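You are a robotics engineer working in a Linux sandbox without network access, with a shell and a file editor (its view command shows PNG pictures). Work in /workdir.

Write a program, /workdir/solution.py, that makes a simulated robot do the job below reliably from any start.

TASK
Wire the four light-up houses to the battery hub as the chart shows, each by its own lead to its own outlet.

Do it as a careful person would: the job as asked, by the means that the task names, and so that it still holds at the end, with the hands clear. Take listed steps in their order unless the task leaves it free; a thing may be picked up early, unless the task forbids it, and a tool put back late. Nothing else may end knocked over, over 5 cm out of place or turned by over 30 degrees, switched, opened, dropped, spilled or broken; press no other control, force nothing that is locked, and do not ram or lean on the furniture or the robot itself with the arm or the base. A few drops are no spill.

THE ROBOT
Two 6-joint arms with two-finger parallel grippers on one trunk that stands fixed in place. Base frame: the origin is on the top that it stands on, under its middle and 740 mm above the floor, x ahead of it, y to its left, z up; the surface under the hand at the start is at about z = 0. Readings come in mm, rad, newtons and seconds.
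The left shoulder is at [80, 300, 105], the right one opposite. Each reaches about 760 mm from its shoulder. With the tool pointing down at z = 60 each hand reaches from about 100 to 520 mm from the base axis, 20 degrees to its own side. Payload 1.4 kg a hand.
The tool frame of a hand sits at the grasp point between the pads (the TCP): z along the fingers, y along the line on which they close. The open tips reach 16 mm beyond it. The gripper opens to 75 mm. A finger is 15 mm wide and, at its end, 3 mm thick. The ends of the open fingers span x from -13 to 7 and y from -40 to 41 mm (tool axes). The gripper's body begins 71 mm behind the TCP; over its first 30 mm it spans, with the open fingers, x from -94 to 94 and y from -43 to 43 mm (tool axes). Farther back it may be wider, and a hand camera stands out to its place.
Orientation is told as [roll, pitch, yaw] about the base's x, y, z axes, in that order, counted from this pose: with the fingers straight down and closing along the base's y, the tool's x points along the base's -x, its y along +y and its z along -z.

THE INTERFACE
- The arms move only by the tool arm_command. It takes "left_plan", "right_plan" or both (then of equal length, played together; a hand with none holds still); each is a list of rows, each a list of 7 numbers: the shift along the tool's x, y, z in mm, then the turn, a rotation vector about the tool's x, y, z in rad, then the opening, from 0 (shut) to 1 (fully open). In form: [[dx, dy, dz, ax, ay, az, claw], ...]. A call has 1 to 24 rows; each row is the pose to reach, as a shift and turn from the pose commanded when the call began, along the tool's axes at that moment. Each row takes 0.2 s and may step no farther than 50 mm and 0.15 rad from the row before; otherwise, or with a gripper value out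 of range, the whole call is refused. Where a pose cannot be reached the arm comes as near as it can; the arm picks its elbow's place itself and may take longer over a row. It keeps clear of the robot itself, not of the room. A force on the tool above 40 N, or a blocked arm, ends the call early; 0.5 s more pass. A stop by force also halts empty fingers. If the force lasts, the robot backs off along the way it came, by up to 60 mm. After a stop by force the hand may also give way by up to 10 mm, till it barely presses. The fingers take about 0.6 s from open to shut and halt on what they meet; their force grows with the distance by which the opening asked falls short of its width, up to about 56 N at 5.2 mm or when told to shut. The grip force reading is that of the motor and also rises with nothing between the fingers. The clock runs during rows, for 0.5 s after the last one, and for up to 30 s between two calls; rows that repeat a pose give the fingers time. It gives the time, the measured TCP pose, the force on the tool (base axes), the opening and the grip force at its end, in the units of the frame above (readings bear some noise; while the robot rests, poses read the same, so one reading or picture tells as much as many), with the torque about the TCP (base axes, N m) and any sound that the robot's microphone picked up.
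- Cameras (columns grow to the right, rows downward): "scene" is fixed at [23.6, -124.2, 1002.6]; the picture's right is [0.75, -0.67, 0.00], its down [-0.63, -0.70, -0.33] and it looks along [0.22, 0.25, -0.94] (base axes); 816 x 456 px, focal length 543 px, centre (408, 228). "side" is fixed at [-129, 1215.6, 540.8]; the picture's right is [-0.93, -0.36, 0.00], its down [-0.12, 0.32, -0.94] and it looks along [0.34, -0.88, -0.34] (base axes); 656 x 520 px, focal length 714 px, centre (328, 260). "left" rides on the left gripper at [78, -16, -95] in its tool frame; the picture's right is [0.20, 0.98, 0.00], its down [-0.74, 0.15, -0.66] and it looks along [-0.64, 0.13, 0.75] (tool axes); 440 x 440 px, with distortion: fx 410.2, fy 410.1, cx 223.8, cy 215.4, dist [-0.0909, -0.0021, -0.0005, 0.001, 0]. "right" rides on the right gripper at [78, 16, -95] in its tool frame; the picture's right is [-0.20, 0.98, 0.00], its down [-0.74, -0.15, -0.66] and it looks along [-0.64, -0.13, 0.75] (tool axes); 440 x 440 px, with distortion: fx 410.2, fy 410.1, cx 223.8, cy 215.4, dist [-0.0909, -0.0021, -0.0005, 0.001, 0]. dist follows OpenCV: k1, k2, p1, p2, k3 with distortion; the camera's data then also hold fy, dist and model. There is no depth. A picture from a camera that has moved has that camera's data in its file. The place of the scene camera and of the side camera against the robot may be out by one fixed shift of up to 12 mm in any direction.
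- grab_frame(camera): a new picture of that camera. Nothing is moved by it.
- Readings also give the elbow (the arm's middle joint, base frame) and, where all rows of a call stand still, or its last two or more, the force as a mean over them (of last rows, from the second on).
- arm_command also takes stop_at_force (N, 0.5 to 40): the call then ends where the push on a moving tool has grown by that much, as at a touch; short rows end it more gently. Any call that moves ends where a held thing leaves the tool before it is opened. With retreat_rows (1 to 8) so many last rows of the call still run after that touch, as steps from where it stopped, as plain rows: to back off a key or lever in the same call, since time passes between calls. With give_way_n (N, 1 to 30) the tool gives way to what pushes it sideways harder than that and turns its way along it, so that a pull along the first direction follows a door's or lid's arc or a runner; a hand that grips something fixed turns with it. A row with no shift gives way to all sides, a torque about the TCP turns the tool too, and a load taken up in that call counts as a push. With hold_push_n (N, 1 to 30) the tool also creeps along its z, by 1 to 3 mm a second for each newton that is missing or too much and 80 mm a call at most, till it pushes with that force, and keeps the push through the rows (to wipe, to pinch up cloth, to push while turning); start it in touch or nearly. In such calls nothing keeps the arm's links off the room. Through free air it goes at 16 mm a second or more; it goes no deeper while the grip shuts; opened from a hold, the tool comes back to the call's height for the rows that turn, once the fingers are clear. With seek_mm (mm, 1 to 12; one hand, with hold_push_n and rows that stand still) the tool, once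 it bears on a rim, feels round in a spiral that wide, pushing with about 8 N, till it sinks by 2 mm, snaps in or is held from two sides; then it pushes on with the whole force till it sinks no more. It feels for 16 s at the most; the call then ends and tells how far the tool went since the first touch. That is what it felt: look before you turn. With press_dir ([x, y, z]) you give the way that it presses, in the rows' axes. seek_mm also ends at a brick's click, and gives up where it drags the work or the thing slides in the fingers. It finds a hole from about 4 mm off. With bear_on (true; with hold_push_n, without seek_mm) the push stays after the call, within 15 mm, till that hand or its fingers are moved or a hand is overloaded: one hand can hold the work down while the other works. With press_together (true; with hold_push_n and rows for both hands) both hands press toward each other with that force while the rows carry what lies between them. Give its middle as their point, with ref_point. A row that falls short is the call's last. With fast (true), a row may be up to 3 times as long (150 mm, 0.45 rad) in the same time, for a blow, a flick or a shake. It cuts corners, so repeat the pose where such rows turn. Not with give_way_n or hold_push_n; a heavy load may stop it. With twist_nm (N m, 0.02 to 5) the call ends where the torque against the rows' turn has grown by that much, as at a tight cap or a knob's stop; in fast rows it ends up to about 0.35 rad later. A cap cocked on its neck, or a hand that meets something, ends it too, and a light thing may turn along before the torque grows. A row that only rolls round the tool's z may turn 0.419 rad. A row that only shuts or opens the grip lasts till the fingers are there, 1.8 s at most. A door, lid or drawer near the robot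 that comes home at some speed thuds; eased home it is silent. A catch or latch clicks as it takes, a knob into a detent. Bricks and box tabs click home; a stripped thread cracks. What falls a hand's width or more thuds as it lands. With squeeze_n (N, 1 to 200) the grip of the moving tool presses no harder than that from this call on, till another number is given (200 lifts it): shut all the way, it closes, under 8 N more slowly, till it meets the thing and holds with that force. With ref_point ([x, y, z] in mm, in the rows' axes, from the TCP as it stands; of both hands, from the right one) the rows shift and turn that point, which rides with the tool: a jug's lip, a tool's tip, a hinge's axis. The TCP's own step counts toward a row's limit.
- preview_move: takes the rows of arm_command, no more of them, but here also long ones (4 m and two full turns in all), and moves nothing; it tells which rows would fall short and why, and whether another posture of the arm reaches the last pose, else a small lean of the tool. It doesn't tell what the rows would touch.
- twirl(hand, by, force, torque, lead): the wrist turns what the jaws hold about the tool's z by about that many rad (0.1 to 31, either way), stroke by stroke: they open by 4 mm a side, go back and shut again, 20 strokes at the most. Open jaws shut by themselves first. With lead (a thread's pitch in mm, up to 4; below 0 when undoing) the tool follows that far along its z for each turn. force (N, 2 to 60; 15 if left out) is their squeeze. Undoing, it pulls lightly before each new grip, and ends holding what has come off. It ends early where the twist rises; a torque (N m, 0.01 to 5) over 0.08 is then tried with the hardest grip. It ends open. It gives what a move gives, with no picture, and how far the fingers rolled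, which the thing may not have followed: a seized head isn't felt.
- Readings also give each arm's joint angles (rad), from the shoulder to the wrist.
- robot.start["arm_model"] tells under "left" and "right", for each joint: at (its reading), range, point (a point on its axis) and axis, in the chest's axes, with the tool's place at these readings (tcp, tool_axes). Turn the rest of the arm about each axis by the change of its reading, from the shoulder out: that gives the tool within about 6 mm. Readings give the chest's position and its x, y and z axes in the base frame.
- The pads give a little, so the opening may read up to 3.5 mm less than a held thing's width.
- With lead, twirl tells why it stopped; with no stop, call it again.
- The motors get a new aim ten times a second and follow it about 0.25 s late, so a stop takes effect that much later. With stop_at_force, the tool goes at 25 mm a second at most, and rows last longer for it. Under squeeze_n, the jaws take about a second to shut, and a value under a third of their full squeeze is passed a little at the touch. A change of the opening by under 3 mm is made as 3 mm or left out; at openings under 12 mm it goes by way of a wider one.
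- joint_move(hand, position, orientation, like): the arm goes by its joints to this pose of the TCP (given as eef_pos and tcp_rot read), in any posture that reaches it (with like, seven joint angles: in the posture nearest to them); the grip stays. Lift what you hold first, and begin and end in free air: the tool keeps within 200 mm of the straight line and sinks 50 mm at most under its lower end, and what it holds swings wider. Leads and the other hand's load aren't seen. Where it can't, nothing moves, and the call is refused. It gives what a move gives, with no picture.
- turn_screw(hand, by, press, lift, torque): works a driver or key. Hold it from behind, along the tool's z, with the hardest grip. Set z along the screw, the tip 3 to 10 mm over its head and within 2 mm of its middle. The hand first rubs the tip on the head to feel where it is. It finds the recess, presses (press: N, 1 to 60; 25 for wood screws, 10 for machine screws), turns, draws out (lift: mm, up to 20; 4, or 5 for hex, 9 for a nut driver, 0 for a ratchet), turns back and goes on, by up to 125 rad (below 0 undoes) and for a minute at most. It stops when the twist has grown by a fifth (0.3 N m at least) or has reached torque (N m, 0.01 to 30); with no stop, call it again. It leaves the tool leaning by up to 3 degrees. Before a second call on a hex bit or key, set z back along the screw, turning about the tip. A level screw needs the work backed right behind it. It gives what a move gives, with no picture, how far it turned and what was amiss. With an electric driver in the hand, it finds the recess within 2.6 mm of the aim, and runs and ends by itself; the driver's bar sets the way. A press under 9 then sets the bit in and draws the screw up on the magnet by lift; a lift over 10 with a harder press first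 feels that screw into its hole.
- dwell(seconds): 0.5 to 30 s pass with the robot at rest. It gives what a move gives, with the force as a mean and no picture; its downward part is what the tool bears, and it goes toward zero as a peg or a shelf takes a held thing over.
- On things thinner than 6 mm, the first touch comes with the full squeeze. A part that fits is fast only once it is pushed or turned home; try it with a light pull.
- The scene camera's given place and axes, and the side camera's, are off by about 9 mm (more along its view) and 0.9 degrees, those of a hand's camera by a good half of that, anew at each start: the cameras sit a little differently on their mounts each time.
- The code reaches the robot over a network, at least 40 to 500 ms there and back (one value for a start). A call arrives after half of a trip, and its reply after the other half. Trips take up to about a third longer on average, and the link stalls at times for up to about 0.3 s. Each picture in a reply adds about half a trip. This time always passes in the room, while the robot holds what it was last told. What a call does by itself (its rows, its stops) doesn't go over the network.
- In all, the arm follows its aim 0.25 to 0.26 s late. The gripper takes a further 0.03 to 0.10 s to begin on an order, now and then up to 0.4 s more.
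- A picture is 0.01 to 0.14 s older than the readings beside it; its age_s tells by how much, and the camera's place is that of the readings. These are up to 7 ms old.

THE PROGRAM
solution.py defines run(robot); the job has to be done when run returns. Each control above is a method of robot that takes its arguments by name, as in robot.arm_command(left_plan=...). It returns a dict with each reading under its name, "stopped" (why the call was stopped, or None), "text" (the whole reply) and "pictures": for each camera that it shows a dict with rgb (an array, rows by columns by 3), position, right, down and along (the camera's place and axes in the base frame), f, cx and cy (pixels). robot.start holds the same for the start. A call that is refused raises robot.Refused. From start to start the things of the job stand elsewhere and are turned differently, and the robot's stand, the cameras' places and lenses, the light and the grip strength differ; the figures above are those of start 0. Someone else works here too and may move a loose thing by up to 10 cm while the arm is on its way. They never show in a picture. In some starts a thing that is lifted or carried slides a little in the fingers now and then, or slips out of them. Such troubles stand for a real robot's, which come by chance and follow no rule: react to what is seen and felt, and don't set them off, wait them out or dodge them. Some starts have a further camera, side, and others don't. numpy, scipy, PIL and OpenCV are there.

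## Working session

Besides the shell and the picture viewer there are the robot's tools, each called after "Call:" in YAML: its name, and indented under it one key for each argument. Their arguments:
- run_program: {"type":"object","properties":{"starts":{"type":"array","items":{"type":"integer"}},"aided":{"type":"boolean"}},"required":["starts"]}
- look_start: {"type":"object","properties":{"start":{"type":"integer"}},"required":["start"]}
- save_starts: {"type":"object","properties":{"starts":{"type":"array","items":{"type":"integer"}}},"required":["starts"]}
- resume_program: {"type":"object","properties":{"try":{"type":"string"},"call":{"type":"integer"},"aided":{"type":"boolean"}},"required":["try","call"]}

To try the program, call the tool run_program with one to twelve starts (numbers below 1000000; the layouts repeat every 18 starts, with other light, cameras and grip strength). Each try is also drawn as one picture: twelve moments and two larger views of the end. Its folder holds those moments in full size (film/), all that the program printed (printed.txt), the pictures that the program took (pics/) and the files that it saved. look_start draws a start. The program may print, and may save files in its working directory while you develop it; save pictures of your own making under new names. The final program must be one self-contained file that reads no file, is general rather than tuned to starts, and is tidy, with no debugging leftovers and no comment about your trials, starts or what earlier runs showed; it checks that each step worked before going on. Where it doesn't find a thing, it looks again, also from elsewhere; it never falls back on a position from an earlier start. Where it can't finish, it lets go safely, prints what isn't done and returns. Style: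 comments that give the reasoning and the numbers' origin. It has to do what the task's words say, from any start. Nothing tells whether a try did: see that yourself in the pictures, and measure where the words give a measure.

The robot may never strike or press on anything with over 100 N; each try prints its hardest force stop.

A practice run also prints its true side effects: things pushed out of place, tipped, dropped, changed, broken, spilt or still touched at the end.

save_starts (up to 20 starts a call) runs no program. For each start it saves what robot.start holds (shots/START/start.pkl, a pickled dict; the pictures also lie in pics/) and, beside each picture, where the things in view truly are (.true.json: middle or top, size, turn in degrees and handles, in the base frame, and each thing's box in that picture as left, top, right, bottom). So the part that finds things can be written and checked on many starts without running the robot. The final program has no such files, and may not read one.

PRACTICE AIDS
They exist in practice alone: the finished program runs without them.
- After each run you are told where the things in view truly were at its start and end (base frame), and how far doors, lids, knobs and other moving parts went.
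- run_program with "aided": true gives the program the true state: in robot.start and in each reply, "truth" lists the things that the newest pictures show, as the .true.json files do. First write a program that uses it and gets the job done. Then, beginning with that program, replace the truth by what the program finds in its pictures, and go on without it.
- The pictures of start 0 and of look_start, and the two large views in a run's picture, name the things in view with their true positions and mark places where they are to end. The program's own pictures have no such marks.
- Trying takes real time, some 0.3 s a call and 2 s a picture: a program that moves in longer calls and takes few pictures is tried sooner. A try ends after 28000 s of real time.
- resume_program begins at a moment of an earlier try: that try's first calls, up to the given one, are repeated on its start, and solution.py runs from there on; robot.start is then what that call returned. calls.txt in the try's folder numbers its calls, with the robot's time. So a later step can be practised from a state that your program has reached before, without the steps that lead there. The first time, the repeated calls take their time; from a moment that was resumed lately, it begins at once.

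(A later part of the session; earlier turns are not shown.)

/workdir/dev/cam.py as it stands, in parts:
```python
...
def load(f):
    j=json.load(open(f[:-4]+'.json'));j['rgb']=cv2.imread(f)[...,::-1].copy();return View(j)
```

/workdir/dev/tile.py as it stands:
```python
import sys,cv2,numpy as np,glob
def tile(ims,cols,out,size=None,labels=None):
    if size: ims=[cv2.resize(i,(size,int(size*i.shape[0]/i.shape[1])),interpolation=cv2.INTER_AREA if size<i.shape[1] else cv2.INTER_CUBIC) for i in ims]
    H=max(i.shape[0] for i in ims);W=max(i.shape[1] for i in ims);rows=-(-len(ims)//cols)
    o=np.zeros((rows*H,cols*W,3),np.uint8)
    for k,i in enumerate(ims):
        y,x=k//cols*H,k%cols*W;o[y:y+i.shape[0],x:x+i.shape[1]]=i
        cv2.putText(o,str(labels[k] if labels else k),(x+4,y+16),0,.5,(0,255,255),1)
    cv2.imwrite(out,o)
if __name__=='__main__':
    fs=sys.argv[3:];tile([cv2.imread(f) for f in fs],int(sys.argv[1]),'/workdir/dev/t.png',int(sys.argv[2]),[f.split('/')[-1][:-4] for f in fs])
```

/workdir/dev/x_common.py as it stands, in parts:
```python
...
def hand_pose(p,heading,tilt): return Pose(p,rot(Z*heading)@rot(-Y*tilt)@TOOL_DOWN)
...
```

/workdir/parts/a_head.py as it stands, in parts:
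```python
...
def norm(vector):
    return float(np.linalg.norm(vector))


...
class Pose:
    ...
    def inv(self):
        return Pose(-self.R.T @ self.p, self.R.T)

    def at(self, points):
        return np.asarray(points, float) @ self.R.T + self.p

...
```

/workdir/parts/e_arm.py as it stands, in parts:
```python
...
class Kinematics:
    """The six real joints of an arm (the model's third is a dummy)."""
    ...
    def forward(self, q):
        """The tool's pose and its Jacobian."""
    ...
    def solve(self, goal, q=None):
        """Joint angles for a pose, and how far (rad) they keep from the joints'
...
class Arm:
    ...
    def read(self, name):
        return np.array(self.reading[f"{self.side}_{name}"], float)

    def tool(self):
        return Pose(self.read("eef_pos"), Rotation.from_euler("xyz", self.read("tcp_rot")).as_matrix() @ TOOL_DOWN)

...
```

Call:
run_program:
  starts: [5,8]
  aided: true

```text
start 5: the program ran to its end; ended at 66 s after 54 calls; force stops 0; side effects: white lead a is still touched; picture: runs/012_start5/film.png
truly, at the start (base frame, mm): yellow lead middle [283.0, -59.0, 2.0]; yellow plug middle [321.0, 83.0, 8.0], turned -117.0 degrees; yellow plug middle [355.0, 51.0, 8.0], turned -95.0 degrees; white lead middle [350.0, 310.0, 2.0]; white plug middle [308.0, 169.0, 8.0], turned -112.0 degrees; white plug middle [354.0, 178.0, 8.0], turned -95.0 degrees; red lead middle [348.0, -256.0, 2.0]; red plug middle [335.0, -119.0, 8.0], turned -96.0 degrees; red plug middle [381.0, -130.0, 8.0], turned -89.0 degrees; blue lead middle [236.0, 222.0, 2.0]; blue plug middle [151.0, 101.0, 8.0], turned -120.0 degrees; blue plug middle [198.0, 96.0, 8.0], turned -123.0 degrees; tall turned pedestal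 middle [405.0, -355.0, 36.0], turned 0.0 degrees; lamp post middle [490.0, -348.0, 41.0], turned 0.0 degrees; short turned pedestal middle [330.0, -365.0, 26.0], turned 0.0 degrees; gold deer middle [410.0, -442.0, 28.0], turned -95.0 degrees
truly, at the end (base frame, mm): yellow lead middle [283.0, -59.0, 2.0]; yellow plug middle [321.0, 83.0, 8.0], turned -117.0 degrees; yellow plug middle [355.0, 51.0, 8.0], turned -95.0 degrees; white lead middle [351.0, 338.0, 6.0]; white plug middle [411.0, 300.0, 32.0], turned 142.0 degrees; white plug middle [354.0, 178.0, 8.0], turned 84.0 degrees; red lead middle [348.0, -256.0, 2.0]; red plug middle [335.0, -119.0, 8.0], turned -96.0 degrees; red plug middle [381.0, -130.0, 8.0], turned -89.0 degrees; blue lead middle [236.0, 222.0, 2.0]; blue plug middle [151.0, 101.0, 8.0], turned -120.0 degrees; blue plug middle [198.0, 96.0, 8.0], turned -123.0 degrees; tall turned pedestal middle [405.0, -355.0, 36.0], turned 0.0 degrees; lamp post middle [490.0, -348.0, 41.0], turned 0.0 degrees; short turned pedestal middle [330.0, -365.0, 26.0], turned 0.0 degrees; gold deer middle [410.0, -442.0, 28.0], turned -95.0 degrees
white held [0.5 0.  0.7] [ 0.4 -0.6  0.2] 0.76 130
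[3.3 0.2 0.4]
hold14 t 5.2 force [-20.8  -2.3   0. ]  [4.8 0.2 0.5] []
updown22 t 2.6 force [-12.6  -2.4  -2.3]  [8.9 0.2 0.5] []
updown30 t 2.0 force [ 3.3 -0.2 -4.1]  stopped in row 8 (left hand): the arm was blocked; the commanded [8.9 0.2 0.5] []
hold22 t 2.1 force [ 0.2 -0.7 -2. ]  stopped in row 8 (left hand): the arm was blocked; the commanded [8.9 0.2 0.6] []
ramp t 3.8 force [ 0.8 -1.1 -3.6]  stopped in row 17 (left hand): the arm was blocked; the commande [8.9 0.2 0.6] []
end26 t 2.0 force [ 0.6 -1.6 -2. ]  stopped in row 6 (left hand): the arm was blocked; the commanded [8.9 0.2 0.6] []
end30 t 2.0 force [ 2.9 -0.9 -5.3]  stopped in row 7 (left hand): the arm was blocked; the commanded [8.9 0.2 0.6] []
end35 t 2.4 force [ 2.2 -0.8 -3.4]  stopped in row 10 (left hand): the arm was blocked; the commande [8.9 0.2 0.6] []
[([411.0, 300.0, 32.0], 142.0, 91), ([354.0, 178.0, 8.0], 84.0, 90)]
clock: 66.0
left_eef_pos: [405.4, 300.9, 45.9]
left_tcp_rot: [-0.04, -0.524, 0.058]
left_force: [-11.3, -1.8, -0.5]
left_ft_torque: [0.03, -0.02, 0.03]
left_grip_width: 13.9
left_grasp_force: 55.2
left_joint angles: [-0.017, 0.033, 0.0, 2.157, 0.428, 1.55, 0.035]
left_elbow: [89.1, 300.0, 369.0]
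right_eef_pos: [398.0, -292.2, 121.8]
right_tcp_rot: [0.016, 0.019, -0.006]
right_force: [-0.7, -0.8, 0.0]
right_ft_torque: [0.0, 0.02, 0.0]
right_grip_width: 75.0
right_grasp_force: 0.0
right_joint angles: [0.012, 0.45, 0.0, 1.286, 1.422, 1.555, 0.019]
right_elbow: [194.9, -298.0, 343.1]
left joints allow a turn about the tool's z of: [2.094, -2.094]
chest position: [0.0, -0.1, 105.0]
chest axes: [[1.0, 0.0, 0.0], [0.0, 1.0, 0.0], [0.0, 0.0, 1.0]]
stops so far: 6

start 8: the program ran to its end; ended at 73 s after 51 calls; force stops 0; side effects: blue lead a is still touched; picture: runs/012_start8/film.png
truly, at the start (base frame, mm): yellow lead middle [161.0, -213.0, 2.0]; yellow plug middle [200.0, -71.0, 8.0], turned -117.0 degrees; yellow plug middle [234.0, -103.0, 8.0], turned -96.0 degrees; white lead middle [268.0, 216.0, 4.0]; white plug middle [265.0, 67.0, 8.0], turned 43.0 degrees; white plug middle [308.0, 93.0, 8.0], turned -78.0 degrees; red lead middle [336.0, -217.0, 2.0]; red plug middle [327.0, -70.0, 8.0], turned -89.0 degrees; red plug middle [369.0, -89.0, 8.0], turned -105.0 degrees; blue lead middle [289.0, 257.0, 3.0]; blue plug middle [189.0, 146.0, 8.0], turned 41.0 degrees; blue plug middle [237.0, 139.0, 8.0], turned -96.0 degrees; tall turned pedestal middle [405.0, -355.0, 36.0], turned 0.0 degrees; lamp post middle [490.0, -348.0, 41.0], turned 0.0 degrees; short turned pedestal middle [330.0, -365.0, 26.0], turned 0.0 degrees; gold deer middle [410.0, -442.0, 28.0], turned -95.0 degrees
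truly, at the end (base frame, mm): yellow lead middle [161.0, -213.0, 2.0]; yellow plug middle [200.0, -71.0, 8.0], turned -117.0 degrees; yellow plug middle [234.0, -103.0, 8.0], turned -96.0 degrees; white lead middle [265.0, 216.0, 4.0]; white plug middle [265.0, 67.0, 8.0], turned 10.0 degrees; white plug middle [308.0, 93.0, 8.0], turned -88.0 degrees; red lead middle [336.0, -217.0, 2.0]; red plug middle [327.0, -70.0, 8.0], turned -89.0 degrees; red plug middle [369.0, -89.0, 8.0], turned -105.0 degrees; blue lead middle [282.0, 152.0, 12.0]; blue plug middle [411.0, 20.0, 32.0], turned -85.0 degrees; blue plug middle [238.0, 138.0, 8.0], turned -5.0 degrees; tall turned pedestal middle [405.0, -355.0, 36.0], turned 0.0 degrees; lamp post middle [490.0, -348.0, 41.0], turned 0.0 degrees; short turned pedestal middle [330.0, -365.0, 26.0], turned 0.0 degrees; gold deer middle [410.0, -442.0, 28.0], turned -95.0 degrees
blue held [-2.2 -0.  -1.1] [-0.8 -0.5  0.3] 0.74 122
[ 2.8 -0.1 -0.2]
hold14 t 5.3 force [-20.4   5.2  -1.8]  [ 4.6 -0.1 -0.1] []
updown22 t 2.6 force [-10.5   3.7   0.5]  [ 5.6 -0.1 -0.1] []
updown30 t 2.5 force [-0.8  0.6 -3.1]  stopped in row 10 (left hand): the arm was blocked; the commande [ 9.6 -0.1 -0.1] []
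hold22 t 5.0 force [-26.8   4.7  -1.3]  [ 9.6 -0.1 -0.1] []
ramp t 5.1 force [-0.6  0.  -1.2]  stopped in row 23 (left hand): the arm was blocked; the commande [ 9.7 -0.1 -0.1] []
end26 t 1.8 force [-30.9   4.1  -0.2]  [ 9.7 -0.1 -0.1] []
end30 t 2.4 force [-0.8  0.4 -2.9]  stopped in row 7 (left hand): the arm was blocked; the commanded [ 9.7 -0.1 -0.1] []
end35 t 2.1 force [ 0.  -0.2 -1.6]  stopped in row 6 (left hand): the arm was blocked; the commanded [ 9.7 -0.1 -0.1] []
[([411.0, 20.0, 32.0], -85.0, 90), ([238.0, 138.0, 8.0], -5.0, 90)]
clock: 72.5
left_eef_pos: [409.6, 22.8, 44.4]
left_tcp_rot: [0.026, -0.466, -0.038]
left_force: [-10.5, 5.8, -1.7]
left_ft_torque: [-0.03, -0.13, 0.1]
left_grip_width: 14.0
left_grasp_force: 50.6
left_joint angles: [0.73, 0.51, 0.0, 1.513, 0.764, 1.883, 0.641]
left_elbow: [171.2, 201.1, 335.2]
right_eef_pos: [398.2, -292.7, 121.5]
right_tcp_rot: [0.012, 0.019, -0.007]
right_force: [0.0, -0.3, -0.8]
right_ft_torque: [-0.01, 0.02, 0.05]
right_grip_width: 74.9
right_grasp_force: 0.0
right_joint angles: [0.012, 0.452, 0.0, 1.286, 1.422, 1.559, 0.019]
right_elbow: [194.9, -297.9, 342.8]
left joints allow a turn about the tool's z of: [2.793, -1.396]
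chest position: [0.1, 0.0, 105.1]
chest axes: [[1.0, 0.0, 0.0], [0.0, 1.0, 0.0], [0.0, 0.0, 1.0]]
stops so far: 4
```

```bash
cd /workdir
python3 - <<'E'
exec(open('/workdir/dev/lib.py').read())
exec(open('/workdir/dev/x_common.py').read())
st=pickle.load(open('shots/5/start.pkl','rb'));k=Kinematics(st,'left');print(k.home)
for e in np.arange(0,3.1,.3):
    q=k.home.copy();q[2]=e;T,J=k.forward(q);q[3]+=.01;
    w=T@k.tool.inv();print(round(e,1),round(norm(w.at(k.points[3])-k.points[1])),end=' | ')
print()
for t in (0,.25,.5):
  print('tilt',t)
  for r in (130,180,250,330,400,450,500,540):
    print(r,' '.join('%5.2f'%k.solve(hand_pose([60+r,300,21],h,t))[1] for h in np.radians([0,30,45,60,75,90,105,120,135,150])))
E
python3 - <<'E'
import pickle,numpy as np
for s in range(18):
    st=pickle.load(open(f'/workdir/shots/{s}/start.pkl','rb'));import json,glob
    T=json.load(open(glob.glob(f'/workdir/shots/{s}/pics/*scene.true.json')[0]))['things']
    print(s,[(t['name'][:5],*map(int,t['centre'][:2])) for t in T if t['name'].startswith('tall')],' '.join(f"{t['name'][0]}({t['centre'][0]:.0f},{t['centre'][1]:.0f})" for t in T if 'plug' in t['name']))
E
```

```text
[0.  0.4 1.3 1.4 1.6 0. ]
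0.0 513 | 0.3 516 | 0.6 508 | 0.9 488 | 1.2 458 | 1.5 417 | 1.8 367 | 2.1 309 | 2.4 244 | 2.7 173 | 3.0 99 | 
tilt 0
130  0.10  0.08  0.07  0.05  0.02 -0.01 -0.03 -0.06 -0.08 -0.32
180  0.26  0.24  0.22  0.20  0.16  0.13  0.10  0.06 -0.09 -0.40
250  0.53  0.51  0.49  0.45  0.41  0.37  0.33  0.13 -0.16 -0.45
330  0.53  0.54  0.55  0.57  0.58  0.59  0.36  0.09 -0.19 -0.48
400  0.37  0.39  0.40  0.43  0.45  0.48  0.34  0.07 -0.21 -0.50
450  0.15  0.19  0.22  0.26  0.30  0.34  0.32  0.05 -0.22 -0.51
500 -1.00 -1.00 -1.00 -1.00 -1.00  0.09  0.17  0.04 -0.23 -0.51
540 -1.00 -1.00 -1.00 -1.00 -1.00 -1.00 -1.00 -1.00 -0.24 -0.51
tilt 0.25
130 -0.05 -0.04 -0.04 -0.03 -0.02 -0.01  0.01 -0.04 -0.30 -0.57
180  0.07  0.08  0.09  0.10  0.12  0.13  0.14 -0.04 -0.31 -0.57
250  0.30  0.31  0.32  0.34  0.35  0.37  0.22 -0.04 -0.31 -0.57
330  0.62  0.64  0.65  0.67  0.65  0.49  0.22 -0.04 -0.31 -0.57
400  0.75  0.72  0.67  0.61  0.54  0.46  0.22 -0.05 -0.31 -0.57
450  0.64  0.60  0.55  0.49  0.41  0.33  0.22 -0.05 -0.31 -0.57
500  0.45  0.41  0.35  0.27  0.18  0.08 -0.03 -0.16 -1.00 -1.00
540 -1.00 -1.00 -1.00 -1.00 -1.00 -1.00 -1.00 -1.00 -1.00 -1.00
tilt 0.5
130 -0.19 -0.16 -0.12 -0.07 -0.03  0.02 -0.11 -0.33 -0.54 -0.73
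180 -0.11 -0.07 -0.03  0.03  0.09  0.16 -0.03 -0.28 -0.50 -0.70
250  0.07  0.11  0.17  0.24  0.31  0.30  0.03 -0.23 -0.46 -0.68
330  0.35  0.40  0.46  0.54  0.63  0.35  0.06 -0.20 -0.44 -0.67
400  0.64  0.70  0.77  0.78  0.60  0.37  0.09 -0.18 -0.43 -0.66
450  0.89  0.95  0.85  0.68  0.49  0.28  0.07 -0.17 -0.42 -1.00
500  0.96  0.85  0.72  0.54  0.31  0.01 -1.00 -1.00 -1.00 -1.00
540  0.83  0.71  0.56  0.32 -1.00 -1.00 -1.00 -1.00 -1.00 -1.00
0 [('tall ', 405, -255)] y(265,111) y(318,104) w(333,200) w(366,233) r(356,86) r(398,75) b(210,269) b(242,303)
1 [('tall ', 405, -355)] y(220,-53) y(265,-42) w(316,113) w(360,99) r(357,6) r(396,-14) b(153,85) b(200,89)
2 [('tall ', 405, -305)] y(178,84) y(215,56) w(306,155) w(352,148) r(326,48) r(363,18) b(340,234) b(385,247)
3 [('tall ', 405, -355)] y(237,32) y(267,-5) w(315,62) w(356,84) r(322,-3) r(367,-14) b(244,201) b(290,212)
4 [('tall ', 405, -355)] y(220,-53) y(265,-43) w(233,57) w(279,63) r(348,76) r(390,57) b(209,222) b(255,229)
5 [('tall ', 405, -355)] y(321,83) y(355,51) w(308,169) w(354,178) r(335,-119) r(381,-130) b(151,101) b(198,96)
6 [('tall ', 405, -355)] y(333,23) y(374,0) w(338,137) w(384,131) r(322,-58) r(368,-67) b(250,169) b(286,200)
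7 [('tall ', 405, -355)] y(209,33) y(253,17) w(353,108) w(394,130) r(351,-18) r(395,-34) b(247,151) b(290,169)
8 [('tall ', 405, -355)] y(200,-71) y(234,-103) w(265,67) w(308,93) r(327,-70) r(369,-89) b(189,146) b(237,139)
9 [('tall ', 405, -355)] y(245,-93) y(288,-112) w(349,53) w(392,70) r(260,-28) r(306,-24) b(174,127) b(220,120)
10 [('tall ', 405, -355)] y(245,-133) y(291,-137) w(243,49) w(283,73) r(339,-1) r(386,0) b(217,192) b(264,193)
11 [('tall ', 405, -306)] y(206,-25) y(241,-56) w(253,115) w(298,102) r(342,-43) r(389,-51) b(318,180) b(365,176)
12 [('tall ', 405, -355)] y(243,-5) y(282,-32) w(320,189) w(366,200) r(340,41) r(378,14) b(155,158) b(201,154)
13 [('tall ', 405, -355)] y(198,-94) y(209,-127) w(252,62) w(297,49) r(290,-57) r(327,-86) b(204,164) b(249,152)
14 [] y(234,347) y(265,311) w(317,394) w(363,386) r(313,211) r(349,182) b(190,421) b(224,454)
15 [('tall ', 405, -355)] y(194,24) y(230,-6) w(322,172) w(376,204) r(363,-71) r(387,-111) b(247,95) b(292,110)
16 [('tall ', 405, -355)] y(185,-57) y(230,-43) w(316,126) w(345,163) r(321,-59) r(358,-89) b(213,189) b(256,206)
17 [('tall ', 405, -355)] y(203,-54) y(250,-54) w(314,161) w(358,175) r(308,-94) r(342,-129) b(241,49) b(287,56)
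```

```bash
cd /workdir && ls && ls parts dev runs && cat parts/a_head.py parts/b_view.py
```

```text
dev
parts
pics
runs
shots
solution.py
start0
dev:
ba.py
base.py
build.py
cal2.py
cal3.pkl
cal3.py
cal4.py
cal5.py
cal6.py
cal7.py
cal8.py
cal9.py
cal_f.py
cal_plug.py
cam.py
fit.py
lefts.png
lib.py
plot.py
rect.py
scenes0.png
scenes1.png
scenes2.png
t.png
t2.png
t_held.py
tile.py
x_collect.py
x_common.py
x_grasp.py
x_grasp2.py
x_grasp3.py

parts:
a_head.py
b_view.py
c_shapes.py
d_find.py
e_arm.py

runs:
002_start0
003_start0
004_start0
004_start2
005_start0
006_start0
007_start1
008_start3
008_start5
008_start6
008_start7
008_start8
009_start5
010_start3
010_start5
010_start7
011_start5
011_start7
012_start5
012_start8
"""Wires the four light-up houses to the battery hub as the chart shows.

Lengths are in mm, angles in rad, forces in N; places are in the base frame
unless a comment says otherwise.
"""
import itertools

import cv2
import numpy as np
from scipy.ndimage import gaussian_filter1d
from scipy.spatial.transform import Rotation

# ---------------------------------------------------------------- geometry

X, Y, Z = np.eye(3)
TOOL_DOWN = np.diag([-1.0, 1.0, -1.0])      # tool axes at roll = pitch = yaw = 0


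def rot(vector):
    return cv2.Rodrigues(np.asarray(vector, float))[0]


def rotvec(matrix):
    return Rotation.from_matrix(matrix).as_rotvec()


def norm(vector):
    return float(np.linalg.norm(vector))


def wrap(angle):
    return (angle + np.pi) % (2 * np.pi) - np.pi


class Pose:
    """A place p and axes R (columns); a @ b chains two poses."""

    def __init__(self, p=(0, 0, 0), R=None):
        self.p = np.array(p, float)
        self.R = np.eye(3) if R is None else np.array(R, float)

    def __matmul__(self, other):
        return Pose(self.p + self.R @ other.p, self.R @ other.R)

    def inv(self):
        return Pose(-self.R.T @ self.p, self.R.T)

    def at(self, points):
        return np.asarray(points, float) @ self.R.T + self.p

    def moved(self, shift):
        return Pose(self.p + shift, self.R)

    def toward(self, other, part):
        return Pose(self.p + part * (other.p - self.p),
                    rot(part * rotvec(other.R @ self.R.T)) @ self.R)

    @property
    def heading(self):
        return float(np.arctan2(self.R[1, 0], self.R[0, 0]))


def level(p, heading):
    return Pose(p, rot(Z * heading))


# ---------------------------------------------------------------- pictures

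def sample(image, uv):
    """The image's values at the pixel places uv (any shape, last axis 2)."""
    uv = np.asarray(uv, np.float32)
    grid = uv.reshape(-1, uv.shape[-2] if uv.ndim > 1 else 1, 2)
    out = cv2.remap(image, grid[..., 0], grid[..., 1], cv2.INTER_LINEAR,
                    borderMode=cv2.BORDER_CONSTANT, borderValue=0)
    return out.reshape(uv.shape[:-1] + image.shape[2:])


def ramp(value, low, high):
    return np.clip((value - low) / (high - low), 0, 1)


def camera_pose(picture):
    u, _, v = np.linalg.svd(np.array([picture[k] for k in ("right", "down", "along")], float))
    return Pose(picture["position"], (u @ v).T)


class View:
    """One picture with its camera; colours are told against the green table,
    which takes out each camera's brightness and colour cast."""

    def __init__(self, picture, pose=None):
        self.pose = pose or camera_pose(picture)
        self.f = np.array([picture["f"], picture.get("fy", picture["f"])], float)
        self.c = np.array([picture["cx"], picture["cy"]], float) - 0.5
        self.dist = np.array(picture.get("dist", np.zeros(5)), float)
        self.rgb = np.asarray(picture["rgb"], np.float32)[..., :3]
        self.free = np.zeros(self.rgb.shape[:2], np.float32)    # 0 where hidden
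        self.free[2:-2, 2:-2] = 1
        log = np.log(cv2.GaussianBlur(self.rgb, (0, 0), 0.8) + 4)
        red, blue, light = log[..., 0] - log[..., 1], log[..., 2] - log[..., 1], log[..., 1]
        # The table is the commonest mid-bright colour that lacks red.
        table = (red > -0.3) & (red < -0.045) & (abs(blue + 0.04) < 0.13) & (light > 4.1)
        if table.sum() > 500:
            tone = [np.median(v[table]) for v in (red, blue, light)]
        else:
            tone = [-0.1, -0.04, 4.8]
        self.red, self.blue, self.light = red - tone[0], blue - tone[1], light - tone[2]
        self.rgb = self.rgb * np.float32(125 / np.exp(tone[2]))
        self.maps = {}

    def project(self, points):
        local = (np.asarray(points, float) - self.pose.p) @ self.pose.R
        depth = np.maximum(local[..., 2], 1)
        x, y = local[..., 0] / depth, local[..., 1] / depth
        k1, k2, p1, p2, k3 = self.dist
        r = np.minimum(x * x + y * y, 1.5)
        gain = 1 + r * (k1 + r * (k2 + r * k3))
        return np.stack([x * gain + 2 * p1 * x * y + p2 * (r + 2 * x * x),
                         y * gain + 2 * p2 * x * y + p1 * (r + 2 * y * y)], -1) * self.f + self.c

    def ray(self, uv):
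        lens = np.array([[self.f[0], 0, self.c[0]], [0, self.f[1], self.c[1]], [0, 0, 1]])
        flat = cv2.undistortPoints(np.asarray(uv, float).reshape(-1, 1, 2), lens, self.dist)[:, 0]
        return (np.c_[flat, np.ones(len(flat))] @ self.pose.R.T).reshape(np.shape(uv)[:-1] + (3,))

    def on_level(self, uv, z):
        """Where the rays through uv meet the height z."""
        ray = self.ray(uv)
        return self.pose.p + ray * (z - self.pose.p[2]) / np.minimum(ray[..., 2:], -0.02)

    def scale(self, point):
        """Pixels per mm at a point."""
        return self.f[0] / max((point - self.pose.p) @ self.pose.R[:, 2], 1)

    def sees(self, points):
        return sample(self.free, self.project(points)) > 0.9

    def hide(self, parts, margin):
        """Marks as hidden what lies behind these convex parts."""
        for part in parts:
            hull = cv2.convexHull(np.clip(self.project(part), -3000, 3000).round().astype(np.int32))
            cv2.fillConvexPoly(self.free, hull, 0)
            if margin:
                cv2.polylines(self.free, [hull], True, 0, 2 * margin)

    def likeness(self, colour):
        """0 to 1 for each pixel. In logs against the table, (red, blue) is about
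        (1.2, -0.1) for red, (0.35, -1.3) for yellow, (-0.4, 0.6) for blue and
        (0.15, 0) for white, in light and in shade."""
        if colour not in self.maps:
            red, blue, light = self.red, self.blue, self.light
            if colour == "red":
                like = ramp(red, 0.4, 0.8) * ramp(blue, -0.9, -0.6)
            elif colour == "yellow":
                like = ramp(blue, -0.4, -0.8) * ramp(red, 0.9, 0.7)
            elif colour == "blue":
                like = ramp(blue, 0.18, 0.4) * ramp(red, 0.05, -0.1)
            elif colour == "green":
                like = ramp(red, -0.15, -0.35) * ramp(blue, 0.1, -0.05)
            elif colour == "black":
                like = ramp(light, -0.45, -0.75) * ramp(np.hypot(red - 0.15, blue), 0.4, 0.25)
            else:
                like = (ramp(red + 0.12 * np.clip(light, 0, 1), 0.04, 0.11) * ramp(red, 0.42, 0.3)
                        * ramp(abs(blue), 0.28, 0.17) * ramp(light, -0.6, -0.35))
            self.maps[colour] = like.astype(np.float32)
        return self.maps[colour]


# ---------------------------------------------------------------- fitting a shape to edges
# A shape gives, for a view and a pose, groups of (points in its own frame,
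# their normals in the picture, a scorer). A scorer rates each step of the
# profiles that run along the normals, half a pixel apart.

def slope(profile, order=1):
    return gaussian_filter1d(profile, 1.4, axis=1, order=order, mode="nearest") * 2 ** order


def contrast(view, uv):
    return np.linalg.norm(slope(sample(view.rgb, uv)), axis=2) / 1.7


def darker(view, uv):
    change = slope(sample(view.rgb, uv))
    return np.linalg.norm(change, axis=2) / 1.7 * (change @ [1, 0.5, 0.5] < 0)


def thin_line(view, uv):
    return np.maximum(-slope(sample(view.rgb, uv).mean(axis=2), 2), 0)


def leaving(colour):
    """Scores edges at which this colour ends."""
    def scorer(view, uv):
        like = sample(view.likeness(colour), uv)
        drop = -gaussian_filter1d(like, 3.0, axis=1, order=1, mode="nearest") * 7.5
        return contrast(view, uv) * ramp(drop, 0.05, 0.6)
    return scorer


def bounding(colour):
    """Scores any edge, but rather one that has this colour on its inner side:
    in the hand's shadow a plug may lose its colour."""
    def scorer(view, uv):
        like = sample(view.likeness(colour), uv)
        inner, outer = (like[:, np.clip(np.arange(like.shape[1]) + k, 0, like.shape[1] - 1)] for k in (-5, 5))
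        return contrast(view, uv) * (0.4 + 0.3 * inner + 0.5 * ramp(inner - outer, 0, 0.6))
    return scorer


class Lines:
    """Printed or moulded edges: segments (from, to, a direction to the dark side)."""

    def __init__(self, segments, scorer=darker, gap=1.5):
        rows = []
        for a, b, dark in segments:
            a, b = np.array(a, float), np.array(b, float)
            count = max(1, round(norm(b - a) / gap))
            rows += [(a + (b - a) * (k + 0.5) / count, (b - a) / norm(b - a), dark) for k in range(count)]
        self.points, self.along, self.dark = (np.array(v, float) for v in zip(*rows))
        self.scorer = scorer

    def __call__(self, view, pose):
        uv, ahead, aside = (view.project(pose.at(self.points + 0.2 * v)) for v in (0, self.along, self.dark))
        normal = (ahead - uv)[:, ::-1] * [1, -1]
        normal /= np.linalg.norm(normal, axis=1, keepdims=True) + 1e-9
        normal *= np.sign(((aside - uv) * normal).sum(axis=1, keepdims=True))
        return self.points, normal, self.scorer


def loop(corners, facing):
    """The segments of a closed outline, light inside if it runs anticlockwise
    as seen from the side that it faces."""
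    corners = np.asarray(corners, float)
    return [(a, b, np.cross(b - a, facing) / norm(b - a)) for a, b in zip(corners, np.roll(corners, -1, axis=0))]


def silhouette(view, pose, part, gap=2.5, behind=()):
    """Points and normals along the outline of a convex part, without those
    that fall on the parts named in behind."""
    def hull(vertices):
        uv = view.project(pose.at(vertices)).astype(np.float32)
        order = cv2.convexHull(uv, returnPoints=False)[:, 0]
        order = np.r_[order, order[0]]
        return uv[order].astype(float), vertices[order]

    def normals(uv):
        normal = np.diff(uv, axis=0)[:, ::-1] * [1, -1]
        return normal / (np.linalg.norm(normal, axis=1, keepdims=True) + 1e-9)

    uv, vertices = hull(part)
    length = np.r_[0, np.cumsum(np.linalg.norm(np.diff(uv, axis=0), axis=1) + 1e-9)]
    steps = np.arange(length[-1] * 1e-4, length[-1], max(gap, length[-1] / 400))
    side = np.searchsorted(length, steps) - 1
    share = ((steps - length[side]) / np.diff(length)[side])[:, None]
    points = vertices[side] + share * (vertices[side + 1] - vertices[side])
    places = uv[side] + share * (uv[side + 1] - uv[side])
    keep = np.ones(len(steps), bool)
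    for other in behind:
        rim = hull(other)[0]
        out = normals(rim)
        keep &= (places @ out.T - (rim[:-1] * out).sum(axis=1)).max(axis=1) > 1.5
    return points[keep], normals(uv)[side][keep]


def find_edges(view, groups, pose, reach):
    """For each visible point of a shape: the best edge within reach pixels."""
    steps = np.arange(-reach - 3, reach + 3.1, 0.5)
    found = []
    for number, (points, normal, scorer) in enumerate(groups):
        uv = view.project(pose.at(points))
        seen = sample(view.free, uv) > 0.9 if len(uv) else np.zeros(0, bool)
        if not seen.any():
            continue
        points, normal, uv = points[seen], normal[seen], uv[seen]
        path = uv[:, None] + steps[:, None] * normal[:, None]
        beside = 0.6 * normal[:, None, ::-1] * [1, -1]
        score = (scorer(view, path + beside) + scorer(view, path - beside)) / 2
        peak = (score >= np.roll(score, 1, 1)) & (score >= np.roll(score, -1, 1)) & (abs(steps) <= reach)
        rating = np.sqrt(score) * peak * sample(view.free, path) * np.exp(-0.5 * (steps / reach) ** 2)
        rows, best = np.arange(len(uv)), rating.argmax(axis=1).clip(1, len(steps) - 2)
        a, b, c = (score[rows, best + k] for k in (-1, 0, 1))
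        offset = steps[best] + 0.5 * np.clip((a - c) / (2 * (a - 2 * b + c) - 1e-9), -1, 1)
        # Grain makes slopes of up to 2 grey levels a pixel.
        trust = ramp(b, 1.5, 5) * (rating[rows, best] > 0)
        found.append((points, normal, uv + offset[:, None] * normal, trust, np.full(len(uv), number)))
    return [np.concatenate(v) for v in zip(*found)] if found else None


class Fit:
    """A fitted pose. count: visible points; support: the share of them that lie
    on an edge; shares: the same for each group; spread: the pose's covariance."""

    def __init__(self, pose, count=0, support=0.0, shares=None, spread=None):
        self.pose, self.count, self.support = pose, count, support
        self.shares, self.spread = shares or {}, spread


def spread_of(errors, axes=np.eye(3)):
    """The covariance of a pose with these standard errors (3 shifts, 3 turns)."""
    frame = np.kron(np.eye(2), axes)
    return frame @ np.diag(np.square(errors)) @ frame.T


def fit_shape(view, shape, guess, spread, reaches=(6, 4, 3, 2, 2), begin=None):
    """Robust least squares on the edges, weighed against a guess and its spread."""
    prior = np.linalg.inv(spread)
    pose = begin or guess
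    for reach in reaches:
        found = find_edges(view, shape(view, pose), pose, reach)
        if found is None:
            return Fit(guess)
        points, normal, target, trust, group = found
        for _ in range(4):
            world = pose.at(points)
            uv = view.project(world)
            miss = ((uv - target) * normal).sum(axis=1)
            gain = np.stack([((view.project(world + 0.1 * e) - uv) * normal).sum(axis=1) / 0.1
                             for e in (X, Y, Z)], axis=1)
            gain = np.c_[gain, np.cross(world - pose.p, gain)]
            # Neighbouring points err alike, so each counts as if 0.7 px off.
            weight = trust / (1 + (miss / (0.3 * reach)) ** 2) / 0.7 ** 2
            info = gain.T @ (gain * weight[:, None]) + prior
            astray = np.r_[pose.p - guess.p, rotvec(pose.R @ guess.R.T)]
            step = -np.linalg.solve(info, gain.T @ (weight * miss) + prior @ astray)
            pose = Pose(pose.p + step[:3], rot(step[3:]) @ pose.R)
    good = trust * (abs(miss) < 1.0)
    shares = {int(g): float(good[group == g].mean()) for g in np.unique(group)}
    return Fit(pose, len(good), float(good.mean()), shares, np.linalg.inv(info))


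def slide(view, shape, pose, radius, step=2):
    """Slides a shape's light-to-dark edges over the picture by up to radius
    pixels. Gives the best score and the shift in pixels."""
    if "slopes" not in view.maps:
        grey = cv2.GaussianBlur(np.log(view.rgb @ np.float32([0.6, 0.3, 0.1]) + 25), (0, 0), 1.3)
        dx, dy = cv2.Sobel(grey, -1, 1, 0) / 8, cv2.Sobel(grey, -1, 0, 1) / 8
        size = np.hypot(dx, dy) + 1e-6
        layers = []
        for angle in np.arange(12) * np.pi / 6:
            agree = ramp(-(dx * np.cos(angle) + dy * np.sin(angle)) / size, 0.6, 0.9)
            layer = (ramp(size, 0.008, 0.04) * agree * view.free).astype(np.float32)
            layers.append(np.pad(cv2.GaussianBlur(cv2.dilate(layer, np.ones((3, 3))), (0, 0), 1.0), 1))
        view.maps["slopes"] = np.array(layers)
    layers = view.maps["slopes"]
    groups = [g for g in shape(view, pose) if g[2] is not thin_line]
    points, normal = (np.concatenate([g[k] for g in groups]) for k in (0, 1))
    every = max(1, len(points) // 150)
    uv = view.project(pose.at(points[::every])).round().astype(int) + 1
    layer = np.round(np.arctan2(normal[::every, 1], normal[::every, 0]) * 6 / np.pi).astype(int) % 12
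    shifts = np.arange(-radius, radius + 1, step)
    cols = np.clip(uv[:, 0, None] + shifts, 0, layers.shape[2] - 1)
    rows = np.clip(uv[:, 1, None] + shifts, 0, layers.shape[1] - 1)
    score = layers[layer[:, None, None], rows[:, :, None], cols[:, None, :]].mean(axis=0)
    row, col = np.unravel_index(score.argmax(), score.shape)
    return float(score[row, col]), np.array([shifts[col], shifts[row]], float)
```

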